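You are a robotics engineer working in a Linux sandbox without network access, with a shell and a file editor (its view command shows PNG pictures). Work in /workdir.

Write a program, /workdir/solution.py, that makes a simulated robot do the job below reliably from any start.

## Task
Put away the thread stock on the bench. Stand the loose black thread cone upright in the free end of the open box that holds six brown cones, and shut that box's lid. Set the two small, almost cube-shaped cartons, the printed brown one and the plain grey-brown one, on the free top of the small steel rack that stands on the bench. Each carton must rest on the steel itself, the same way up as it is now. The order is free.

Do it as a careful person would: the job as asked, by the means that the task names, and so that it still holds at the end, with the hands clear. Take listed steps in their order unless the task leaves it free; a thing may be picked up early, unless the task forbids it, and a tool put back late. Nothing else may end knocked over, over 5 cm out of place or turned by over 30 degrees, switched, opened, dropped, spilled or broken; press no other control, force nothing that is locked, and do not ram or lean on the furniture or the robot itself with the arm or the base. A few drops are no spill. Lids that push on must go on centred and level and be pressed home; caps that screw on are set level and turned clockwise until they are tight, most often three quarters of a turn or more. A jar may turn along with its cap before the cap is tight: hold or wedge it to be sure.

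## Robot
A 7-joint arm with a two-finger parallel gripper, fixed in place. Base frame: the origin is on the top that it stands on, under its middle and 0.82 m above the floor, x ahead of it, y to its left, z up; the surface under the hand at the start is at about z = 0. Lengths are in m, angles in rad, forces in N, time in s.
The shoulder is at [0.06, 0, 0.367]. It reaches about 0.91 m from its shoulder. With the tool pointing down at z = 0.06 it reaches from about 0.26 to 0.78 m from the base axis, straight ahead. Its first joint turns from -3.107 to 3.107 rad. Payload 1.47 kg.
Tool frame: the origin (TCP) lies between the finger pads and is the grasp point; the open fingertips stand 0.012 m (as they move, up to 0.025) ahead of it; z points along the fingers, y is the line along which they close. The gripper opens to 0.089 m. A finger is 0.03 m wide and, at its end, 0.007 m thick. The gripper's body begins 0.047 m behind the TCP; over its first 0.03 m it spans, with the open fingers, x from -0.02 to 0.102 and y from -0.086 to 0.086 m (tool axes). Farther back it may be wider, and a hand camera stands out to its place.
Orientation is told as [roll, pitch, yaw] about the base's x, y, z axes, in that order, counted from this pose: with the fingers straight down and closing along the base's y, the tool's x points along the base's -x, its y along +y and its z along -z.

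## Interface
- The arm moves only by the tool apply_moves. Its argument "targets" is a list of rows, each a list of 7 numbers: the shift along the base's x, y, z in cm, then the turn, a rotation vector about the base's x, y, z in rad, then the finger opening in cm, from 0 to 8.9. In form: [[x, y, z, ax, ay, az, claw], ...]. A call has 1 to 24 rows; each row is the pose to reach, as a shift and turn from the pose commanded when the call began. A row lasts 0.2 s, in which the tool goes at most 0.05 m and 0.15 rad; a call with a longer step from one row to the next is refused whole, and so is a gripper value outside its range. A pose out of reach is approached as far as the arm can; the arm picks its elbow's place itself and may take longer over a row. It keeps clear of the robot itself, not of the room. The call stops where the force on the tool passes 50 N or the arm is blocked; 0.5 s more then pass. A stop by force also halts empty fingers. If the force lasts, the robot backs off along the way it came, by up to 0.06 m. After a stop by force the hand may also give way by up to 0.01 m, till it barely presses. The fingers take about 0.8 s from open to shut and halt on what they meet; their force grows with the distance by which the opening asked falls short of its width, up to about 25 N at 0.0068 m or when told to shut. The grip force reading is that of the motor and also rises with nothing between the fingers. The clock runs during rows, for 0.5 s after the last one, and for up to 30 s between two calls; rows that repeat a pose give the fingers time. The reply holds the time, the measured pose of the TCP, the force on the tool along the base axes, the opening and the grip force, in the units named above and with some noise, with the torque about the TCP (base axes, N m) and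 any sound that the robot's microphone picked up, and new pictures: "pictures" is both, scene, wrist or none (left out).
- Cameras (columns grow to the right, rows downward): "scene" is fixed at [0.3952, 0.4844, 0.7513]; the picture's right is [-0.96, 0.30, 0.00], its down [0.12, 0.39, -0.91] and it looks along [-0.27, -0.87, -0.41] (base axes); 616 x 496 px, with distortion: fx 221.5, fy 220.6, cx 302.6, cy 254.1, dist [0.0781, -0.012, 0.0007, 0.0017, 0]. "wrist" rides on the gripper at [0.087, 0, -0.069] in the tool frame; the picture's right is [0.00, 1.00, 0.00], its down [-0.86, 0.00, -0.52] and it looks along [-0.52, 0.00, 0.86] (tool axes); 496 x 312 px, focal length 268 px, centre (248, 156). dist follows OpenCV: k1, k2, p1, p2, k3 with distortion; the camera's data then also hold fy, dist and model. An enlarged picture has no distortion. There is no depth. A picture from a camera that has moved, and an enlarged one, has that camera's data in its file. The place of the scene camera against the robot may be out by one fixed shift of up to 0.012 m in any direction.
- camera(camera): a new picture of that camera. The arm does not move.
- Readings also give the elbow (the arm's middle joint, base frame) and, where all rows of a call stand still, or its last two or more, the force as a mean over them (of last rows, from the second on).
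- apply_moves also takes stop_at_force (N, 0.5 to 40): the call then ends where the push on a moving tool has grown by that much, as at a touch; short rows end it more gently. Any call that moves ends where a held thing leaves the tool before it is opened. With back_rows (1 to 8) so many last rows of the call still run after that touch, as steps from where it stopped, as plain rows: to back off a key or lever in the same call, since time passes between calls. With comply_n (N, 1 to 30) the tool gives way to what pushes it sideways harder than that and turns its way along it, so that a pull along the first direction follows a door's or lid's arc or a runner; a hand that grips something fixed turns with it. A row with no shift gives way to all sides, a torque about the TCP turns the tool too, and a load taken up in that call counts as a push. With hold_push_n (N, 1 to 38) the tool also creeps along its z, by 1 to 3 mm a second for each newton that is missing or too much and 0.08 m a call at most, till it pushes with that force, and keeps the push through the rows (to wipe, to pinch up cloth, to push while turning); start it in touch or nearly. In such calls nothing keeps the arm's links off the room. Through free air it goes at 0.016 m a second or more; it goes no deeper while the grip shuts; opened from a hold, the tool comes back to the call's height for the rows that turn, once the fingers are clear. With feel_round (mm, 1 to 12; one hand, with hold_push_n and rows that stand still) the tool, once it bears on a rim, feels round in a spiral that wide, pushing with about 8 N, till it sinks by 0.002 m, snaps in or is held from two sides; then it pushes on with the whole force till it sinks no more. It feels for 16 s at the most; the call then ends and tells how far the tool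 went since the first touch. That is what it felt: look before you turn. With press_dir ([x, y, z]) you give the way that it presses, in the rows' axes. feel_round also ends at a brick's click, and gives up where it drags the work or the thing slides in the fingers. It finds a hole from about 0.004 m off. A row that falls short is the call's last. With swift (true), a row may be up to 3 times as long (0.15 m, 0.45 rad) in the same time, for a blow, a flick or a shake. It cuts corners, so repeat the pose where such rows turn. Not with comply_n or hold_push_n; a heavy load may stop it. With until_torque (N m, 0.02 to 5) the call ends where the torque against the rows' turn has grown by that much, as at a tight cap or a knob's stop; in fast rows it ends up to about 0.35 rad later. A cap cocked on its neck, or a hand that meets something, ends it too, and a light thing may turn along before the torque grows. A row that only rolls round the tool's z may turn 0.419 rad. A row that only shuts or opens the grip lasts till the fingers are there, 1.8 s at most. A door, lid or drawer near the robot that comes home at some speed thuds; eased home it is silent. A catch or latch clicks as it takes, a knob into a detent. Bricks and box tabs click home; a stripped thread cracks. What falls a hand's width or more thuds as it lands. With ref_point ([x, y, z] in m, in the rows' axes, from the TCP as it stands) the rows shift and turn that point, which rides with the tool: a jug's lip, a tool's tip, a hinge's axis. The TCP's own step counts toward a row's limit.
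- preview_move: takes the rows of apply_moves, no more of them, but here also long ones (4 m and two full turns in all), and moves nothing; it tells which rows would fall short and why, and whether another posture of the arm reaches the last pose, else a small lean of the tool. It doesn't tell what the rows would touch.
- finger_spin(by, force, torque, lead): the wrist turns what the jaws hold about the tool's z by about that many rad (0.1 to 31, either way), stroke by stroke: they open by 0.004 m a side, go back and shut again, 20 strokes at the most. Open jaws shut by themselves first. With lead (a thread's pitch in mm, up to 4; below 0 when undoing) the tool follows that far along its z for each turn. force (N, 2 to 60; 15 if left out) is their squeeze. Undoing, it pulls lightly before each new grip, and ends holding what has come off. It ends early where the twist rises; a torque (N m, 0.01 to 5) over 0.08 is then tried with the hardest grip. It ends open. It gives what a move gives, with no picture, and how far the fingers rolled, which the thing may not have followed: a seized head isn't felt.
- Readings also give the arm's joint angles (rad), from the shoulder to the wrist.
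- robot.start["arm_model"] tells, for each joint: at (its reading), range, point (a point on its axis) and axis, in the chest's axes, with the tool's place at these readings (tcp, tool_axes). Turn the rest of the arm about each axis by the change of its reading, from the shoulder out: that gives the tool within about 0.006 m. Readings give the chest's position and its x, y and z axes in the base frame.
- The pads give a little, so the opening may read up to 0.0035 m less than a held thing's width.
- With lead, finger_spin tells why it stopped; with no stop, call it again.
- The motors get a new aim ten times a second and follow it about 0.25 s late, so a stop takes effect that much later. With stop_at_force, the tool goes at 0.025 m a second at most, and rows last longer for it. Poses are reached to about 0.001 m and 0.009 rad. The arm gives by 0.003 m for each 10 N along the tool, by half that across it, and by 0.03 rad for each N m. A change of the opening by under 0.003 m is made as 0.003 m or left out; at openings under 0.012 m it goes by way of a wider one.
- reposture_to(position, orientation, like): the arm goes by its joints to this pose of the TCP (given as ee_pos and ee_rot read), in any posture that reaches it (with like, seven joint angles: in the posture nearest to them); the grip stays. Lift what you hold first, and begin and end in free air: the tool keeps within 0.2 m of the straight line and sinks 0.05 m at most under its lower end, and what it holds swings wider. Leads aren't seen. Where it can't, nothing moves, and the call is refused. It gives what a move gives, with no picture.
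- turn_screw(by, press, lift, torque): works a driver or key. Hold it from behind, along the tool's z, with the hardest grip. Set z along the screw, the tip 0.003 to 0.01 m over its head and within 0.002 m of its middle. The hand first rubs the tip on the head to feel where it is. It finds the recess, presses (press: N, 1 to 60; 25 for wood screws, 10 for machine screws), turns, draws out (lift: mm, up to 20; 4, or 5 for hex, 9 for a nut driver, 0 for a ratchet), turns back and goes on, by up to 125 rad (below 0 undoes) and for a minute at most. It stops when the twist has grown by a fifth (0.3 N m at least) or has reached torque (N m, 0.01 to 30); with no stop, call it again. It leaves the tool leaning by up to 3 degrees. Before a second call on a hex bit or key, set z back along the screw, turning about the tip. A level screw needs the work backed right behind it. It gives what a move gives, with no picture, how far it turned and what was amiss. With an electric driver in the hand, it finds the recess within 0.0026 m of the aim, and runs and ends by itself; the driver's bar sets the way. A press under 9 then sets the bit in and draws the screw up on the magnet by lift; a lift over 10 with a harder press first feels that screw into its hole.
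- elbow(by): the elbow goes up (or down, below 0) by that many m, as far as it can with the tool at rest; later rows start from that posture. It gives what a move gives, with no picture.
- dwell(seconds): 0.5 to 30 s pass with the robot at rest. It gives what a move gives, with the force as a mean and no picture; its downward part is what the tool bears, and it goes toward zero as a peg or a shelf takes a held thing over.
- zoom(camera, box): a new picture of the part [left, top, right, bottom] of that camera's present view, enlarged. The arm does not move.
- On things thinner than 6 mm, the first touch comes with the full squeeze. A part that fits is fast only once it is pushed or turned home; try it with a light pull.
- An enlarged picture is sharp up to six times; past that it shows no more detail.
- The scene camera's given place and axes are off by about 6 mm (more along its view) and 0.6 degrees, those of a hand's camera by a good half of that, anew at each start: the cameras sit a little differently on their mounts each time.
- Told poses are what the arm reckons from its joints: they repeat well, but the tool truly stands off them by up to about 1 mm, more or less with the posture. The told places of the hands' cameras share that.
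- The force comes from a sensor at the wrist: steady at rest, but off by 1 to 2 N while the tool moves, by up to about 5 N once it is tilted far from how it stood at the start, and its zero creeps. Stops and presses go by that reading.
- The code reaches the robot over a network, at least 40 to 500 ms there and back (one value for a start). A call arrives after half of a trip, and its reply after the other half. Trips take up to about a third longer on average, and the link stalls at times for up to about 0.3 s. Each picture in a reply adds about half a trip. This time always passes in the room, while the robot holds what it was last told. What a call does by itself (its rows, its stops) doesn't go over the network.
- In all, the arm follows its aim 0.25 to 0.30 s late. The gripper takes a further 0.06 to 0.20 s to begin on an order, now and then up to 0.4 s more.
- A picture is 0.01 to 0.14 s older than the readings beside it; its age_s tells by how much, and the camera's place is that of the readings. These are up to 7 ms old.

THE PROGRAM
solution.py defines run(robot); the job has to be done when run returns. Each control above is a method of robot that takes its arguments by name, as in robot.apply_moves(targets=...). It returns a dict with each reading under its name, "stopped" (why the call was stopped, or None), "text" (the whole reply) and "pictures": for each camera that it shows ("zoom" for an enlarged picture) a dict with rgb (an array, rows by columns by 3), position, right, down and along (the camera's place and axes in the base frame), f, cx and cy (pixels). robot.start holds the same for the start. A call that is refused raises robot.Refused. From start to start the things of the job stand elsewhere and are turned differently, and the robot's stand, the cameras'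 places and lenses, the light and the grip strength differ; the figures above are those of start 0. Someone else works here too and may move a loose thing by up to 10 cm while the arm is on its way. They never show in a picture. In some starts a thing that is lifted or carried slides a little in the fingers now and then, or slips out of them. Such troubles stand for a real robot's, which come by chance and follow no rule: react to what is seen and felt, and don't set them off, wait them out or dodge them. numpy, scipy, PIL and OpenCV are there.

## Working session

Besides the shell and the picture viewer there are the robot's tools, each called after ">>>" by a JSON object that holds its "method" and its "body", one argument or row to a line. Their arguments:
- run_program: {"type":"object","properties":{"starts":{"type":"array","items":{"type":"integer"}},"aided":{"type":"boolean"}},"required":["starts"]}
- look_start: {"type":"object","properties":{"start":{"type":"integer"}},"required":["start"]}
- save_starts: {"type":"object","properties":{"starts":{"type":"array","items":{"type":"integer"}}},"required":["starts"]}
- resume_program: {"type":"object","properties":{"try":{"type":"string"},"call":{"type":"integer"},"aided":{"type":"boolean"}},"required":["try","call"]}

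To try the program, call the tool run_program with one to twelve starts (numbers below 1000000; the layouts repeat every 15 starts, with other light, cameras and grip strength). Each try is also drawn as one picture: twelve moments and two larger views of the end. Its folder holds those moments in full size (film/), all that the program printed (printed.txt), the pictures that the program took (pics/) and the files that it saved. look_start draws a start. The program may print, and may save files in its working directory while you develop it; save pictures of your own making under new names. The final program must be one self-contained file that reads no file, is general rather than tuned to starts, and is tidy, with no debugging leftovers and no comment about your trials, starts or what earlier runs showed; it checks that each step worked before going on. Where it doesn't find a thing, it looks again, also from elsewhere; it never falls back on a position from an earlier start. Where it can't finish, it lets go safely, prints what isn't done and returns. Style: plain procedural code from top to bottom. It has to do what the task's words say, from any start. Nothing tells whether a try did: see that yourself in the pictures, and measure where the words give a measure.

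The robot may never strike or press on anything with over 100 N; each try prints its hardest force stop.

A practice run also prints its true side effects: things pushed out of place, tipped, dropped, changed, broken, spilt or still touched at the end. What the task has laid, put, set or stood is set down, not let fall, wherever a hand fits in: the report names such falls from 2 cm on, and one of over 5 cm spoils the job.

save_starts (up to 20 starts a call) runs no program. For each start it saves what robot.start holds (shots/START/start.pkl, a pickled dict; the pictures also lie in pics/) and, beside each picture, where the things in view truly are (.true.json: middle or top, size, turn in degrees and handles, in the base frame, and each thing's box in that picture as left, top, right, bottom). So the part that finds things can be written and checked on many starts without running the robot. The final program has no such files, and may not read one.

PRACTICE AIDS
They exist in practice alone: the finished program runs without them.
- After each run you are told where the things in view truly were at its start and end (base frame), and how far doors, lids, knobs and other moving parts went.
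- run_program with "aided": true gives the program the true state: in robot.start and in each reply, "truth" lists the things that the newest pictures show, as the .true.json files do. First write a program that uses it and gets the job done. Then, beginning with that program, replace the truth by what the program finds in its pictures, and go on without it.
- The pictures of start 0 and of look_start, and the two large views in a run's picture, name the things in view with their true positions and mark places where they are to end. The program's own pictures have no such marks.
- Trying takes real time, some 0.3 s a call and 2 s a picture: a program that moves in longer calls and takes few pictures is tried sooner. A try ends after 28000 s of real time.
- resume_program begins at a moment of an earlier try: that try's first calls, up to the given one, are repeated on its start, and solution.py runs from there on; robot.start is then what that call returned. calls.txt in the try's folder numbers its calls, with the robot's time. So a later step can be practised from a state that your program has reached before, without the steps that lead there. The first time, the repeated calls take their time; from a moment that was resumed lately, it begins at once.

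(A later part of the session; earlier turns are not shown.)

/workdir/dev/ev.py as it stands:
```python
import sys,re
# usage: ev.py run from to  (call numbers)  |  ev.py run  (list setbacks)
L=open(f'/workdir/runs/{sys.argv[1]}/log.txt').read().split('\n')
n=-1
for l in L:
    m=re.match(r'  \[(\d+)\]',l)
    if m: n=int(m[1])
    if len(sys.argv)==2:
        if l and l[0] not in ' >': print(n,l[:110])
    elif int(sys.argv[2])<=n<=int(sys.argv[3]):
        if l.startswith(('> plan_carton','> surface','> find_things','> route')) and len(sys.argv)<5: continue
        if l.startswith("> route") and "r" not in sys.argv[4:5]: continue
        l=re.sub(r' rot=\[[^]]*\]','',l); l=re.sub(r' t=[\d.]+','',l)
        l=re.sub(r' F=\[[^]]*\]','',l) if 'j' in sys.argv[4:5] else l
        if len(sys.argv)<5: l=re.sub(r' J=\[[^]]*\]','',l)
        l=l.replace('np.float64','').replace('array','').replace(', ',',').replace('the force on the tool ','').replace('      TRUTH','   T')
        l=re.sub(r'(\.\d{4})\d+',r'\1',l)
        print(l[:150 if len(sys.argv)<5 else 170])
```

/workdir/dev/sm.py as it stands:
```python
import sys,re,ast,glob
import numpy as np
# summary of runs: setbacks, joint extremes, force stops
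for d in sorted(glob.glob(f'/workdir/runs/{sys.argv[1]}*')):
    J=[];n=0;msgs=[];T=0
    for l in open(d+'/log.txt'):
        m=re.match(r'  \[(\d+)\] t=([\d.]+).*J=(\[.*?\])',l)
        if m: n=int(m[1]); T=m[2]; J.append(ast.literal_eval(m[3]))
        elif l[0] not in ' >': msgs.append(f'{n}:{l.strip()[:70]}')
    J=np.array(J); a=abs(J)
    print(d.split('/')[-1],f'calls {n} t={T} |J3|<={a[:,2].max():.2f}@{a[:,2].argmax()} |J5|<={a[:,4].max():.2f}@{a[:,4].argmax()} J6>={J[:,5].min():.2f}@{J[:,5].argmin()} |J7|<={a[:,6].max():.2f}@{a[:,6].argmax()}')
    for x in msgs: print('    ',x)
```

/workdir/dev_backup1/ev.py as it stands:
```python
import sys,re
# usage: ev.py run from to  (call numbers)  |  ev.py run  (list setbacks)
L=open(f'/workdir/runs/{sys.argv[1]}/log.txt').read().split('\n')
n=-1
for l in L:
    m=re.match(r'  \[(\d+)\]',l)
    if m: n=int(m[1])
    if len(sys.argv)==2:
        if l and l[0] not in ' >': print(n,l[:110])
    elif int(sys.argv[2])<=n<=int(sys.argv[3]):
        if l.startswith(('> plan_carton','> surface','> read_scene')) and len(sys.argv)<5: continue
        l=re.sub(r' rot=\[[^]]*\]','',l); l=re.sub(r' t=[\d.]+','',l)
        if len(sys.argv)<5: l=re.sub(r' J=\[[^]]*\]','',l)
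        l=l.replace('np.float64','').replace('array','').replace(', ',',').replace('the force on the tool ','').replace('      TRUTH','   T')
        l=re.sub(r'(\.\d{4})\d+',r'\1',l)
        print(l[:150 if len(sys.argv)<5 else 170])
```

>>> {"method": "run_program", "body": {
  "starts": [19,20,26,3,7,40],
  "aided": true
}}

```text
start 19: the program ran to its end; ended at 1073 s after 503 calls; force stops 0; side effects: heap box u1 tipped; picture: runs/018_start19/film.png
truly, at the start (base frame, m): thread cone middle [0.12, 0.75, 0.042], turned 180.0 degrees; rack box 4 top [0.27, 0.68, 0.003], turned 180.0 degrees; lid middle [0.337, 0.68, 0.154], turned to 105.0 degrees (shut 0.0, open 130.0); Sitarvik thread box middle [0.22, 0.41, 0.05], turned 180.0 degrees; bench rack shelf top [0.49, 0.312, 0.27], turned 180.0 degrees; grey thread box middle [0.204, 0.276, 0.043], turned 155.0 degrees; thread cone middle [0.39, 0.136, 0.318], turned -53.0 degrees; lid middle [0.49, 0.153, 0.366], turned to -0.0 degrees (shut 0.0, open 130.0); Sitarvik box of orange thread middle [0.49, 0.159, 0.318], turned -90.0 degrees
truly, at the end (base frame, m): lid middle [0.265, 0.68, 0.096], turned to -0.0 degrees (shut 0.0, open 130.0); Sitarvik thread box middle [0.18, 0.408, 0.038], turned -85.0 degrees; bench rack shelf top [0.49, 0.312, 0.27], turned 180.0 degrees; grey thread box middle [0.53, 0.32, 0.313], turned -90.0 degrees; lid middle [0.49, 0.153, 0.366], turned to -0.0 degrees (shut 0.0, open 130.0); Sitarvik box of orange thread middle [0.49, 0.159, 0.318], turned -90.0 degrees; lid middle [0.49, -0.066, 0.366], turned to -0.0 degrees (shut 0.0, open 130.0); Sitarvik box of blue thread middle [0.49, -0.06, 0.318], turned -90.0 degrees
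truly, parts that move: lid turns from 0 (shut) to 130 (open) degrees: 105 at the start, 13.8 to 105 on the way, 13.8 at the end; lid turns from 0 (shut) to 130 (open) degrees: -0 at the start, -0 to -0 on the way, -0 at the end; lid turns from 0 (shut) to 130 (open) degrees: -0 at the start, -0 to -0 on the way, -0 at the end; lid turns from 0 (shut) to 130 (open) degrees: -0 at the start, -0 to -0 on the way, -0 at the end; lid turns from 0 (shut) to 130 (open) degrees: 105 at the start, -0 to 105 on the way, -0 at the end; lid turns from 0 (shut) to 130 (open) degrees: -0 at the start, -0 to -0 on the way, -0 at the end; lid turns from 0 (shut) to 130 (open) degrees: -0 at the start, -0 to -0 on the way, -0 at the end; lid turns from 0 (shut) to 130 (open) degrees: -0 at the start, -0 to -0 on the way, -0 at the end
printed brown carton: the printed brown carton is not between the fingers
printed brown carton: the printed brown carton was not found
printed brown carton: the printed brown carton was not found
printed brown carton: the printed brown carton was not found
printed brown carton: the printed brown carton was not found
printed brown carton: the printed brown carton was not found
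printed brown carton: the printed brown carton was not found
printed brown carton: the printed brown carton was not found
Not done: printed brown carton

start 20: the program ran to its end; ended at 739 s after 295 calls; force stops 0; side effects: none; picture: runs/018_start20/film.png
truly, at the start (base frame, m): thread cone middle [0.55, -0.12, 0.042], turned 90.0 degrees; rack box 4 top [0.48, -0.27, 0.003], turned 90.0 degrees; lid middle [0.48, -0.337, 0.154], turned to 105.0 degrees (shut 0.0, open 130.0); Sitarvik thread box middle [0.225, -0.217, 0.05], turned 127.0 degrees; bench rack shelf top [0.112, -0.49, 0.27], turned 90.0 degrees; grey thread box middle [0.04, -0.22, 0.043], turned 90.0 degrees; lid middle [-0.046, -0.49, 0.366], turned to -0.0 degrees (shut 0.0, open 130.0); Sitarvik box of orange thread middle [-0.041, -0.49, 0.318], turned -180.0 degrees
truly, at the end (base frame, m): lid middle [0.48, -0.265, 0.096], turned to -0.0 degrees (shut 0.0, open 130.0); Sitarvik thread box middle [0.125, -0.53, 0.32], turned 90.0 degrees; bench rack shelf top [0.112, -0.49, 0.27], turned 90.0 degrees; grey thread box middle [0.123, -0.408, 0.313], turned 0.0 degrees; lid middle [-0.046, -0.49, 0.366], turned to -0.0 degrees (shut 0.0, open 130.0); Sitarvik box of orange thread middle [-0.041, -0.49, 0.318], turned -180.0 degrees; Sitarvik box of blue thread middle [-0.26, -0.49, 0.318], turned -180.0 degrees
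truly, parts that move: lid turns from 0 (shut) to 130 (open) degrees: 105 at the start, -0 to 105 on the way, -0 at the end; lid turns from 0 (shut) to 130 (open) degrees: -0 at the start, -0 to -0 on the way, -0 at the end; lid turns from 0 (shut) to 130 (open) degrees: -0 at the start, -0 to -0 on the way, -0 at the end; lid turns from 0 (shut) to 130 (open) degrees: 105 at the start, -0 to 105 on the way, -0 at the end; lid turns from 0 (shut) to 130 (open) degrees: -0 at the start, -0 to -0 on the way, -0 at the end; lid turns from 0 (shut) to 130 (open) degrees: -0 at the start, -0 to -0 on the way, -0 at the end; lid turns from 0 (shut) to 130 (open) degrees: -0 at the start, -0 to -0 on the way, -0 at the end; sample drawer slides from 0 (shut) to 320 (open) mm: 0 at the start, 0 to 0 on the way, 0 at the end
black cone: the black cone is not between the fingers
printed brown carton: the printed brown carton is not between the fingers
plain grey carton: it does not stand where it should
plain grey carton: the plain grey carton is not between the fingers
The job is done.

start 26: the program ran to its end; ended at 604 s after 242 calls; force stops 0; side effects: none; picture: runs/018_start26/film.png
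truly, at the start (base frame, m): thread cone middle [0.55, -0.12, 0.042], turned 90.0 degrees; rack box 4 top [0.48, -0.27, 0.003], turned 90.0 degrees; lid middle [0.48, -0.337, 0.154], turned to 105.0 degrees (shut 0.0, open 130.0); Sitarvik thread box middle [0.161, -0.218, 0.05], turned 176.0 degrees; bench rack shelf top [0.112, -0.49, 0.27], turned 90.0 degrees; grey thread box middle [0.04, -0.22, 0.043], turned 90.0 degrees
truly, at the end (base frame, m): lid middle [0.48, -0.265, 0.096], turned to -0.0 degrees (shut 0.0, open 130.0); Sitarvik thread box middle [0.123, -0.53, 0.32], turned 89.0 degrees; bench rack shelf top [0.112, -0.49, 0.27], turned 90.0 degrees; grey thread box middle [0.119, -0.408, 0.313], turned -180.0 degrees; lid middle [-0.046, -0.49, 0.366], turned to -0.0 degrees (shut 0.0, open 130.0); Sitarvik box of orange thread middle [-0.041, -0.49, 0.318], turned -180.0 degrees; Sitarvik box of blue thread middle [-0.26, -0.49, 0.318], turned -180.0 degrees
truly, parts that move: lid turns from 0 (shut) to 130 (open) degrees: 105 at the start, -0 to 105 on the way, -0 at the end; lid turns from 0 (shut) to 130 (open) degrees: 105 at the start, -0 to 105 on the way, -0 at the end; lid turns from 0 (shut) to 130 (open) degrees: -0 at the start, -0 to -0 on the way, -0 at the end; lid turns from 0 (shut) to 130 (open) degrees: -0 at the start, -0 to -0 on the way, -0 at the end; lid turns from 0 (shut) to 130 (open) degrees: -0 at the start, -0 to -0 on the way, -0 at the end; lid turns from 0 (shut) to 130 (open) degrees: -0 at the start, -0 to -0 on the way, -0 at the end; stationery drawer slides from 0 (shut) to 320 (open) mm: 0 at the start, 0 to 0 on the way, 0 at the end; lid turns from 0 (shut) to 130 (open) degrees: -0 at the start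, -0 to -0 on the way, -0 at the end
printed brown carton: the printed brown carton is not between the fingers
plain grey carton: the plain grey carton is not between the fingers
The job is done.

start 3: the program ran to its end; ended at 314 s after 131 calls; force stops 0; side effects: none; picture: runs/018_start3/film.png
truly, at the start (base frame, m): thread cone middle [0.12, 0.75, 0.042], turned 180.0 degrees; rack box 4 top [0.27, 0.68, 0.003], turned 180.0 degrees; lid middle [0.337, 0.68, 0.154], turned to 105.0 degrees (shut 0.0, open 130.0); Sitarvik thread box middle [0.22, 0.41, 0.05], turned 180.0 degrees; bench rack shelf top [0.49, 0.312, 0.27], turned 180.0 degrees; grey thread box middle [0.205, 0.272, 0.043], turned 149.0 degrees; thread cone middle [0.39, 0.136, 0.318], turned -53.0 degrees; lid middle [0.49, 0.153, 0.366], turned to -0.0 degrees (shut 0.0, open 130.0); Sitarvik box of orange thread middle [0.49, 0.159, 0.318], turned -90.0 degrees
truly, at the end (base frame, m): lid middle [0.265, 0.68, 0.096], turned to -0.0 degrees (shut 0.0, open 130.0); Sitarvik thread box middle [0.53, 0.323, 0.32], turned -180.0 degrees; bench rack shelf top [0.49, 0.312, 0.27], turned 180.0 degrees; grey thread box middle [0.407, 0.32, 0.313], turned -90.0 degrees; lid middle [0.49, 0.153, 0.366], turned to -0.0 degrees (shut 0.0, open 130.0); Sitarvik box of orange thread middle [0.49, 0.159, 0.318], turned -90.0 degrees; lid middle [0.49, -0.066, 0.366], turned to -0.0 degrees (shut 0.0, open 130.0); Sitarvik box of blue thread middle [0.49, -0.06, 0.318], turned -90.0 degrees
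truly, parts that move: lid turns from 0 (shut) to 130 (open) degrees: 105 at the start, 14 to 105 on the way, 14 at the end; lid turns from 0 (shut) to 130 (open) degrees: -0 at the start, -0 to -0 on the way, -0 at the end; lid turns from 0 (shut) to 130 (open) degrees: -0 at the start, -0 to -0 on the way, -0 at the end; lid turns from 0 (shut) to 130 (open) degrees: -0 at the start, -0 to -0 on the way, -0 at the end; lid turns from 0 (shut) to 130 (open) degrees: 105 at the start, -0 to 105 on the way, -0 at the end; lid turns from 0 (shut) to 130 (open) degrees: -0 at the start, -0 to -0 on the way, -0 at the end; lid turns from 0 (shut) to 130 (open) degrees: -0 at the start, -0 to -0 on the way, -0 at the end; lid turns from 0 (shut) to 130 (open) degrees: -0 at the start, -0 to -0 on the way, -0 at the end
The job is done.

start 7: the program ran to its end; ended at 467 s after 211 calls; force stops 0; side effects: none; picture: runs/018_start7/film.png
truly, at the start (base frame, m): thread cone middle [0.12, 0.25, 0.042], turned 180.0 degrees; lid middle [0.337, 0.18, 0.154], turned to 105.0 degrees (shut 0.0, open 130.0); Sitarvik thread box middle [0.224, -0.097, 0.05], turned 74.0 degrees; bench rack shelf top [0.49, -0.188, 0.27], turned 180.0 degrees; grey thread box middle [0.21, -0.24, 0.043], turned 171.0 degrees
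truly, at the end (base frame, m): lid middle [0.265, 0.18, 0.096], turned to -0.0 degrees (shut 0.0, open 130.0); Sitarvik thread box middle [0.408, -0.18, 0.32], turned 179.0 degrees; bench rack shelf top [0.49, -0.188, 0.27], turned 180.0 degrees; grey thread box middle [0.529, -0.179, 0.313], turned 89.0 degrees; lid middle [0.49, -0.347, 0.366], turned to -0.0 degrees (shut 0.0, open 130.0); Sitarvik box of orange thread middle [0.49, -0.341, 0.318], turned -90.0 degrees; lid middle [0.49, -0.566, 0.366], turned to -0.0 degrees (shut 0.0, open 130.0)
truly, parts that move: lid turns from 0 (shut) to 130 (open) degrees: 105 at the start, -0 to 105 on the way, -0 at the end; lid turns from 0 (shut) to 130 (open) degrees: 105 at the start, -0 to 105 on the way, -0 at the end; lid turns from 0 (shut) to 130 (open) degrees: -0 at the start, -0 to -0 on the way, -0 at the end; lid turns from 0 (shut) to 130 (open) degrees: -0 at the start, -0 to -0 on the way, -0 at the end; lid turns from 0 (shut) to 130 (open) degrees: -0 at the start, -0 to -0 on the way, -0 at the end; lid turns from 0 (shut) to 130 (open) degrees: 105 at the start, -0 to 105 on the way, -0 at the end; lid turns from 0 (shut) to 130 (open) degrees: -0 at the start, -0 to -0 on the way, -0 at the end
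black cone: the black cone does not stand where it should
The job is done.

start 40: the program ran to its end; ended at 567 s after 266 calls; force stops 0; side effects: none; picture: runs/018_start40/film.png
truly, at the start (base frame, m): thread cone middle [0.55, -0.12, 0.042], turned 90.0 degrees; rack box 4 top [0.48, -0.27, 0.003], turned 90.0 degrees; lid middle [0.48, -0.337, 0.154], turned to 105.0 degrees (shut 0.0, open 130.0); Sitarvik thread box middle [0.155, -0.23, 0.05], turned -25.0 degrees; bench rack shelf top [0.112, -0.49, 0.27], turned 90.0 degrees; grey thread box middle [0.014, -0.217, 0.043], turned -4.0 degrees
truly, at the end (base frame, m): lid middle [0.48, -0.265, 0.096], turned to -0.0 degrees (shut 0.0, open 130.0); Sitarvik thread box middle [0.124, -0.531, 0.32], turned -90.0 degrees; bench rack shelf top [0.112, -0.49, 0.27], turned 90.0 degrees; grey thread box middle [0.12, -0.406, 0.313], turned 0.0 degrees; lid middle [-0.046, -0.49, 0.366], turned to -0.0 degrees (shut 0.0, open 130.0); Sitarvik box of orange thread middle [-0.041, -0.49, 0.318], turned -180.0 degrees; lid middle [-0.265, -0.49, 0.366], turned to -0.0 degrees (shut 0.0, open 130.0); Sitarvik box of blue thread middle [-0.26, -0.49, 0.318], turned -180.0 degrees
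truly, parts that move: lid turns from 0 (shut) to 130 (open) degrees: 105 at the start, -0 to 105 on the way, -0 at the end; lid turns from 0 (shut) to 130 (open) degrees: 105 at the start, -0 to 105 on the way, -0 at the end; lid turns from 0 (shut) to 130 (open) degrees: -0 at the start, -0 to -0 on the way, -0 at the end; lid turns from 0 (shut) to 130 (open) degrees: -0 at the start, -0 to -0 on the way, -0 at the end; lid turns from 0 (shut) to 130 (open) degrees: -0 at the start, -0 to -0 on the way, -0 at the end; lid turns from 0 (shut) to 130 (open) degrees: -0 at the start, -0 to -0 on the way, -0 at the end; sample drawer slides from 0 (shut) to 320 (open) mm: 0 at the start, 0 to 0 on the way, 0 at the end; lid turns from 0 (shut) to 130 (open) degrees: -0 at the start, -0 to -0 on the way, -0 at the end
black cone: the black cone is not between the fingers
black cone: the black cone is not between the fingers
The job is done.
```

```bash
cd /workdir; python dev/sm.py 018; python dev/ev.py 018_start19 | head -3
```

```text
018_start19 calls 503 t=1072.5 |J3|<=0.68@486 |J5|<=0.64@287 J6>=0.09@491 |J7|<=2.62@68
     101:printed brown carton: the printed brown carton is not between the fing
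     274:printed brown carton: the printed brown carton was not found
     378:printed brown carton: the printed brown carton was not found
     403:printed brown carton: the printed brown carton was not found
     424:printed brown carton: the printed brown carton was not found
     449:printed brown carton: the printed brown carton was not found
     465:printed brown carton: the printed brown carton was not found
     481:printed brown carton: the printed brown carton was not found
     503:Not done: printed brown carton
018_start20 calls 292 t=739.2 |J3|<=1.85@277 |J5|<=1.67@244 J6>=0.12@160 |J7|<=2.66@249
     91:black cone: the black cone is not between the fingers
     163:printed brown carton: the printed brown carton is not between the fing
     220:plain grey carton: it does not stand where it should
     246:plain grey carton: the plain grey carton is not between the fingers
     292:The job is done.
018_start26 calls 238 t=603.6 |J3|<=0.84@63 |J5|<=1.41@174 J6>=-0.04@226 |J7|<=3.05@203
     132:printed brown carton: the printed brown carton is not between the fing
     199:plain grey carton: the plain grey carton is not between the fingers
     238:The job is done.
018_start3 calls 131 t=314.1 |J3|<=0.62@122 |J5|<=0.58@46 J6>=0.12@117 |J7|<=2.63@70
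     131:The job is done.
018_start40 calls 264 t=567.3 |J3|<=2.26@231 |J5|<=0.85@229 J6>=-0.06@252 |J7|<=2.38@213
     93:black cone: the black cone is not between the fingers
     151:black cone: the black cone is not between the fingers
     264:The job is done.
018_start7 calls 209 t=466.5 |J3|<=0.68@0 |J5|<=0.49@62 J6>=0.04@146 |J7|<=3.02@196
     86:black cone: the black cone does not stand where it should
     209:The job is done.
101 printed brown carton: the printed brown carton is not between the fingers
274 printed brown carton: the printed brown carton was not found
378 printed brown carton: the printed brown carton was not found
```

View /workdir/runs/018_start19/film.png

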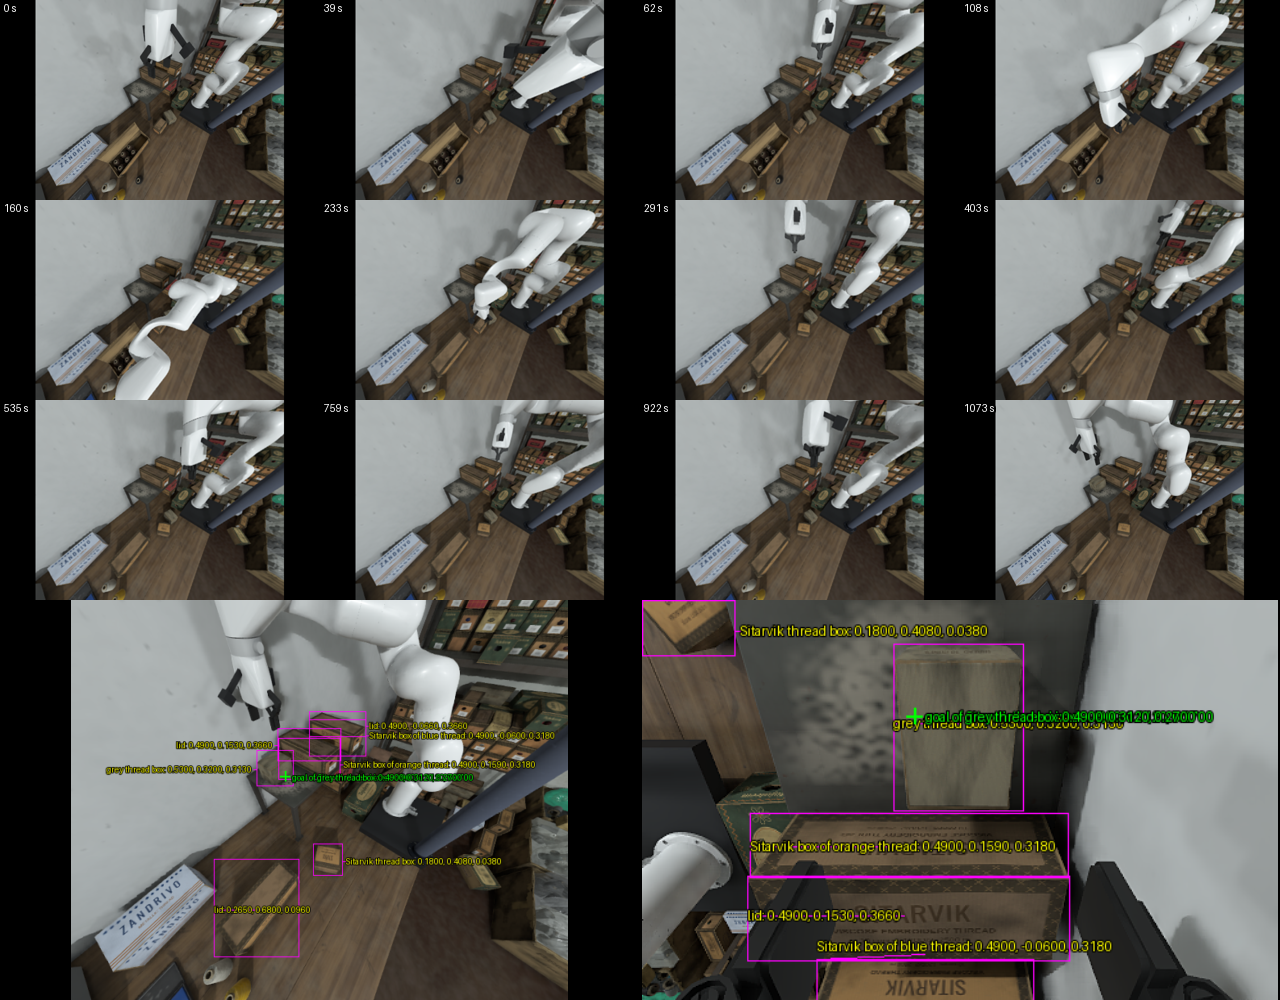

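```bash
cd /workdir; python dev/ev.py 018_start19 90 104 | cut -c1-170; echo; for r in runs/0{09,1}*; do grep -H -B3 "not between" $r/log.txt 2>/dev/null | grep -E "\[[0-9]+\] t=" | tail -n 100 | awk -v r=$r 'END{}1' >/dev/null; done; python - <<'EOF'
import glob,re,ast
for d in sorted(glob.glob('/workdir/runs/0*')):
    try: L=open(d+'/log.txt').read().split('\n')
    except: continue
    hist=[]
    for l in L:
        m=re.match(r'  \[(\d+)\] t=([\d.]+) pos=(\[.*?\]).* w=([\d.]+) g=([\d.]+)',l)
        if m: hist.append((int(m[1]),float(m[2]),ast.literal_eval(m[3]),float(m[4]),float(m[5])))
        elif 'not between' in l and l[0] not in ' >':
            # find grasp
            k=len(hist)-2
            while k>0 and hist[k-1][4]>3 : k-=1
            print(d[-11:],l[:12],'grasp z',hist[k][2][2],'prev',hist[-2][2],'lost',hist[-1][2],'calls',hist[-1][0]-hist[k][0],'dt %.1f'%(hist[-1][1]-hist[k][1]))
EOF
```

```text
  [90] pos=[0.2291,0.5893,0.2493] F=[0.1,-0.1,0.3] w=0.0 g=23.0  
  [91] pos=[0.229,0.5893,0.2493] F=[0.0,0.0,0.0] w=0.0877 g=0.2  
  [92] pos=[0.2292,0.5892,0.2494] F=[0.0,0.1,0.3] w=0.0877 g=0.1  
  [93] pos=[0.2205,0.4097,0.2251] F=[-0.4,-0.1,-0.1] w=0.0877 g=0.0  
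  [94] pos=[0.2202,0.4098,0.225] F=[-0.2,0.2,0.3] w=0.0877 g=0.0  
> confirm_outline (0.9s) ({'score': 0.7371,'top': ([0.2208,0.4085,0.096 ]),'angle': (-1.5660)},([ 0.0005,-0.001 , 0.    ]))
  [95] pos=[0.2208,0.4083,0.1496] F=[0.0,0.0,0.3] w=0.0877 g=0.1  
  [96] pos=[0.2208,0.4084,0.1499] F=[-0.1,0.1,0.0] w=0.0877 g=0.2  
> confirm_outline (1.0s) ({'score': 0.7295,'top': ([0.2208,0.408 ,0.096 ]),'angle': (-1.5700)},([ 0.    ,-0.0005, 0.    ]))
  [97] pos=[0.2202,0.4081,0.0748] F=[-0.1,-0.3,0.1] w=0.0877 g=0.0  
  [98] pos=[0.2202,0.4081,0.0751] F=[-0.1,-0.3,1.5] w=0.0736 g=13.1  
  [99] pos=[0.221,0.4076,0.1951] F=[-0.1,-0.2,-2.5] w=0.0736 g=12.8  
   T Sitarvik thread box ([0.221,0.409,0.17],180.0,1,None)
  [100] pos=[0.2205,0.4075,0.4145] F=[0.1,-0.1,-2.4] w=0.0736 g=12.3  
   T Sitarvik thread box ([0.22,0.409,0.389],180.0,1,None)
  [101] pos=[0.333,0.4028,0.4152] F=[0.2,0.2,0.1] w=0.0703 g=0.1 thud stopped in row 6: the held thing left the tool; the commanded pose is now the me
   T Sitarvik thread box ([0.18,0.408,0.038],-85.0,90,None)
   T grey thread box ([0.2,0.268,0.043],163.0,0,None)
printed brown carton: the printed brown carton is not between the fingers
  [102] pos=[0.3325,0.4025,0.5132] F=[-0.2,-0.1,-0.2] w=0.0703 g=0.0  
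  [103] pos=[0.3336,0.4029,0.5155] F=[-0.3,0.1,0.1] w=0.0703 g=0.0  
  [104] pos=[0.3335,0.403,0.5152] F=[-0.1,0.2,0.0] w=0.0 g=21.5  

009_start19 plain grey c grasp z 0.0602 prev [0.1856, 0.2853, 0.0602] lost [0.1854, 0.285, 0.1753] calls 1 dt 2.4
009_start19 plain grey c grasp z 0.0605 prev [0.5103, 0.3057, 0.5105] lost [0.529, 0.3215, 0.3904] calls 4 dt 13.7
009_start20 printed brow grasp z 0.0747 prev [0.2284, -0.2179, 0.0747] lost [0.2277, -0.2177, 0.1816] calls 1 dt 2.4
009_start20 printed brow grasp z 0.0754 prev [0.2295, -0.2454, 0.0754] lost [0.2292, -0.2451, 0.1647] calls 1 dt 2.2
009_start20 printed brow grasp z 0.0762 prev [0.12, -0.5034, 0.5861] lost [0.123, -0.5311, 0.4085] calls 5 dt 16.2
009_start20 plain grey c grasp z 0.0601 prev [-0.0014, -0.2738, 0.5503] lost [-0.0012, -0.2735, 0.5517] calls 46 dt 96.2
009_start21 black cone:  grasp z 0.0677 prev [0.12, 0.7494, 0.1869] lost [0.1198, 0.7455, 0.2177] calls 2 dt 4.7
/009_start3 black cone:  grasp z 0.068 prev [0.12, 0.7498, 0.068] lost [0.12, 0.7493, 0.1266] calls 1 dt 1.5
/009_start3 black cone:  grasp z 0.068 prev [0.1211, 0.7504, 0.068] lost [0.1216, 0.75, 0.1455] calls 1 dt 1.9
011_start19 plain grey c grasp z 0.0607 prev [0.2026, 0.276, 0.0607] lost [0.2026, 0.2765, 0.1502] calls 1 dt 2.0
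011_start20 black cone:  grasp z 0.0678 prev [0.5515, -0.1211, 0.0678] lost [0.5512, -0.1208, 0.1743] calls 1 dt 2.5
011_start20 black cone:  grasp z 0.0675 prev [0.5523, -0.12, 0.1876] lost [0.5525, -0.1198, 0.2483] calls 2 dt 5.7
011_start20 plain grey c grasp z 0.0597 prev [0.0407, -0.211, 0.1801] lost [0.0406, -0.2115, 0.5026] calls 2 dt 7.4
011_start25 black cone:  grasp z 0.0682 prev [0.5117, -0.065, 0.0682] lost [0.5114, -0.0652, 0.1748] calls 1 dt 2.4
011_start25 black cone:  grasp z 0.068 prev [0.5125, -0.0634, 0.068] lost [0.5122, -0.0636, 0.1398] calls 1 dt 1.9
011_start25 printed brow grasp z 0.0756 prev [0.1552, -0.2321, 0.1957] lost [0.1553, -0.2315, 0.2121] calls 2 dt 5.3
011_start27 black cone:  grasp z 0.0675 prev [0.5002, -0.1212, 0.0675] lost [0.5002, -0.1209, 0.1394] calls 1 dt 2.0
011_start27 black cone:  grasp z 0.0677 prev [0.5017, -0.1211, 0.0677] lost [0.5014, -0.1215, 0.1565] calls 1 dt 2.2
/011_start3 black cone:  grasp z 0.0683 prev [0.1194, 0.7492, 0.0683] lost [0.1196, 0.7496, 0.1751] calls 1 dt 2.6
017_start34 black cone:  grasp z 0.0332 prev [0.111, 0.6914, 0.0332] lost [0.1115, 0.6915, 0.0884] calls 1 dt 1.8
018_start19 printed brow grasp z 0.0751 prev [0.2205, 0.4075, 0.4145] lost [0.333, 0.4028, 0.4152] calls 3 dt 8.4
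018_start20 black cone:  grasp z 0.0682 prev [0.5512, -0.121, 0.0682] lost [0.551, -0.1208, 0.1305] calls 1 dt 1.8
018_start20 printed brow grasp z 0.0753 prev [0.2235, -0.2192, 0.1951] lost [0.2228, -0.2189, 0.3142] calls 2 dt 5.7
018_start20 plain grey c grasp z 0.06 prev [0.0821, -0.257, 0.06] lost [0.0838, -0.2569, 0.1491] calls 1 dt 2.2
018_start26 printed brow grasp z 0.0747 prev [0.1616, -0.2208, 0.4155] lost [0.1668, -0.2826, 0.4163] calls 3 dt 9.9
018_start26 plain grey c grasp z 0.0593 prev [0.0393, -0.2174, 0.1792] lost [0.0391, -0.2174, 0.4993] calls 2 dt 7.8
018_start40 black cone:  grasp z 0.068 prev [0.5518, -0.1204, 0.068] lost [0.5512, -0.1194, 0.1874] calls 1 dt 2.6
018_start40 black cone:  grasp z 0.0677 prev [0.5508, -0.1174, 0.1882] lost [0.5508, -0.1174, 0.2284] calls 2 dt 5.3
```

```bash
cd /workdir; python dev/ev.py 018_start40 222 242 j | cut -c1-150; echo; python dev/ev.py 018_start20 270 284 j | cut -c1-150
```

```text
  [222] pos=[0.4112,-0.2311,0.3056] w=0.0878 g=0.1 J=[-0.525,-0.138,-0.054,2.257,-0.014,1.025,-2.145]  
  [223] pos=[0.2949,-0.2861,0.305] w=0.0878 g=0.1 J=[-0.658,-0.321,-0.209,2.426,-0.077,1.026,-2.173]  
  [224] pos=[0.2952,-0.286,0.3051] w=0.0878 g=0.0 J=[-0.834,-0.312,-0.044,2.426,-0.017,1.025,-2.224]  
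  [225] pos=[0.1809,-0.2964,0.3046] w=0.0878 g=0.1 J=[-0.991,-0.503,-0.173,2.571,-0.099,1.07,-2.236]  
  [226] pos=[0.1544,-0.2301,0.3051] w=0.0878 g=0.3 J=[-0.396,-1.011,-0.641,2.721,-0.543,1.36,-1.794]  
  [227] pos=[0.1549,-0.2317,0.2252] w=0.0878 g=0.0 J=[-0.417,-0.895,-0.815,2.878,-0.693,1.089,-1.78]  
  [228] pos=[0.155,-0.2317,0.2255] w=0.0878 g=0.1 J=[-0.417,-0.897,-0.815,2.878,-0.693,1.089,-1.78]  
> confirm_outline (0.8s) ({'score': 0.7204,'top': ([ 0.1553,-0.2318, 0.096 ]),'angle': (1.1304)},([ 0.0007,-0.0009, 0.    ]))
  [229] pos=[0.1552,-0.2318,0.1492] w=0.0878 g=0.0 J=[-0.347,-0.593,-1.054,2.955,-0.846,0.705,-1.733]  
  [230] pos=[0.1553,-0.232,0.1495] w=0.0878 g=0.0 J=[-0.349,-0.595,-1.052,2.955,-0.846,0.705,-1.733]  
> confirm_outline (0.8s) ({'score': 0.7266,'top': ([ 0.1549,-0.2327, 0.096 ]),'angle': (1.1351)},([-0.0004,-0.0009, 0.    ]))
  [231] pos=[0.1546,-0.2327,0.0751] w=0.0878 g=0.0 J=[0.846,-0.138,-2.262,2.95,-0.78,0.148,-1.775]  
  [232] pos=[0.1545,-0.233,0.0751] w=0.0737 g=13.4 J=[0.841,-0.14,-2.255,2.948,-0.778,0.152,-1.782]  
  [233] pos=[0.1549,-0.232,0.1953] w=0.0737 g=12.9 J=[-0.449,-0.78,-0.857,2.927,-0.728,0.932,-1.78]  
   T Sitarvik thread box ([0.156,-0.23,0.17],-25.0,0,None)
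  [234] pos=[0.1556,-0.232,0.4154] w=0.0737 g=12.7 J=[-0.351,-0.963,-0.494,2.414,-0.403,1.623,-1.805]  
   T Sitarvik thread box ([0.157,-0.229,0.391],-25.0,0,None)
  [235] pos=[0.16,-0.2902,0.4153] w=0.0737 g=13.2 J=[-0.358,-0.77,-0.604,2.297,-0.407,1.524,-1.703]  
   T Sitarvik thread box ([0.162,-0.288,0.39],-38.0,0,None)
  [236] pos=[0.1598,-0.2904,0.4145] w=0.0737 g=13.4 J=[-0.908,-0.613,-0.244,2.32,-0.143,1.422,-1.995]  
  [237] pos=[0.1601,-0.29,0.415] w=0.0737 g=12.6 J=[-1.175,-0.593,-0.047,2.321,-0.028,1.412,-2.115]  
  [238] pos=[0.1211,-0.5306,0.4163] w=0.0737 g=12.9 J=[-1.297,0.195,-0.183,1.548,0.04,1.403,-1.485]  
   T Sitarvik thread box ([0.124,-0.531,0.391],-90.0,0,None)
  [239] pos=[0.1221,-0.5301,0.3544] w=0.0737 g=12.8 J=[-1.286,0.202,-0.188,1.716,0.044,1.23,-1.489]  
   T Sitarvik thread box ([0.125,-0.53,0.33],-90.0,0,None)
  [240] pos=[0.1207,-0.531,0.3447] w=0.0737 g=13.4 J=[-1.286,0.209,-0.19,1.735,0.047,1.203,-1.492]  stopped in row 6: changed by as much as was asked;
   T Sitarvik thread box ([0.124,-0.531,0.32],-90.0,0,None)
  [241] pos=[0.1207,-0.531,0.3447] w=0.0885 g=0.1 J=[-1.286,0.209,-0.19,1.733,0.047,1.204,-1.492]  
  [242] pos=[0.121,-0.5306,0.4149] w=0.0885 g=0.0 J=[-1.281,0.195,-0.202,1.552,0.044,1.398,-1.489]  
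> set_down (0.0s) [ 0.1218 -0.5297  0.3461] head=0 lean=-0.00 J=[ 0.01  1.2  -1.47]

  [270] pos=[0.0774,-0.3206,0.3981] w=0.0888 g=0.0 J=[-0.911,-0.468,-0.374,2.232,-0.333,1.522,-0.464]  
  [271] pos=[0.0818,-0.2604,0.3698] w=0.0888 g=0.0 J=[-0.305,-1.175,-0.719,2.489,-0.656,1.693,-2.361]  
  [272] pos=[0.0828,-0.2592,0.2094] w=0.0888 g=0.0 J=[-0.391,-1.185,-1.124,2.831,-1.038,1.33,-2.314]  
  [273] pos=[0.0829,-0.2593,0.2098] w=0.0888 g=0.1 J=[-0.391,-1.185,-1.122,2.831,-1.038,1.33,-2.314]  
> confirm_outline (0.6s) ({'score': 0.7152,'top': ([ 0.0812,-0.2609, 0.081 ]),'angle': (-1.5049)},([-0.0009,-0.0011, 0.    ]))
  [274] pos=[0.0808,-0.2608,0.1352] w=0.0888 g=0.1 J=[-0.3,-1.094,-1.461,2.862,-1.326,1.145,-2.243]  
  [275] pos=[0.0808,-0.2609,0.1353] w=0.0888 g=0.1 J=[-0.3,-1.094,-1.461,2.862,-1.326,1.145,-2.243]  
> confirm_outline (0.6s) ({'score': 0.7037,'top': ([ 0.0807,-0.261 , 0.081 ]),'angle': (-1.4915)},([-0.0005,-0.    , 0.    ]))
  [276] pos=[0.0809,-0.2617,0.0603] w=0.0888 g=0.1 J=[-0.086,-1.08,-1.848,2.803,-1.653,1.019,-2.117]  
  [277] pos=[0.081,-0.2616,0.0599] w=0.0792 g=15.4 J=[-0.084,-1.079,-1.85,2.803,-1.655,1.018,-2.121]  
  [278] pos=[0.0807,-0.261,0.1806] w=0.0792 g=15.0 J=[-0.374,-1.143,-1.246,2.848,-1.136,1.251,-2.316]  
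   T grey thread box ([0.08,-0.259,0.163],93.0,0,None)
  [279] pos=[0.0812,-0.2614,0.5002] w=0.0792 g=15.2 J=[-0.243,-0.991,-0.571,2.08,-0.503,1.925,-2.423]  
   T grey thread box ([0.081,-0.259,0.482],93.0,0,None)
  [280] pos=[0.0809,-0.2618,0.5] w=0.0792 g=15.4 J=[0.014,-1.133,-0.595,2.053,-0.609,2.058,-2.234]  
  [281] pos=[0.0877,-0.2906,0.5006] w=0.0792 g=15.1 J=[-0.042,-1.019,-0.66,2.011,-0.604,1.963,-2.007]  
   T grey thread box ([0.088,-0.288,0.483],74.0,0,None)
  [282] pos=[0.0878,-0.2908,0.5003] w=0.0792 g=15.7 J=[-0.637,-0.723,-0.49,2.056,-0.323,1.733,-2.398]  
  [283] pos=[0.0883,-0.2908,0.5007] w=0.0792 g=15.3 J=[-1.161,-0.611,-0.197,2.073,-0.113,1.662,-2.651]  
   T grey thread box ([0.089,-0.288,0.483],74.0,1,None)
  [284] pos=[0.1218,-0.4092,0.5007] w=0.0792 g=15.5 J=[-1.306,-0.19,-0.106,1.745,-0.009,1.585,-1.417]  
   T grey thread box ([0.124,-0.409,0.483],-1.0,0,None)
```

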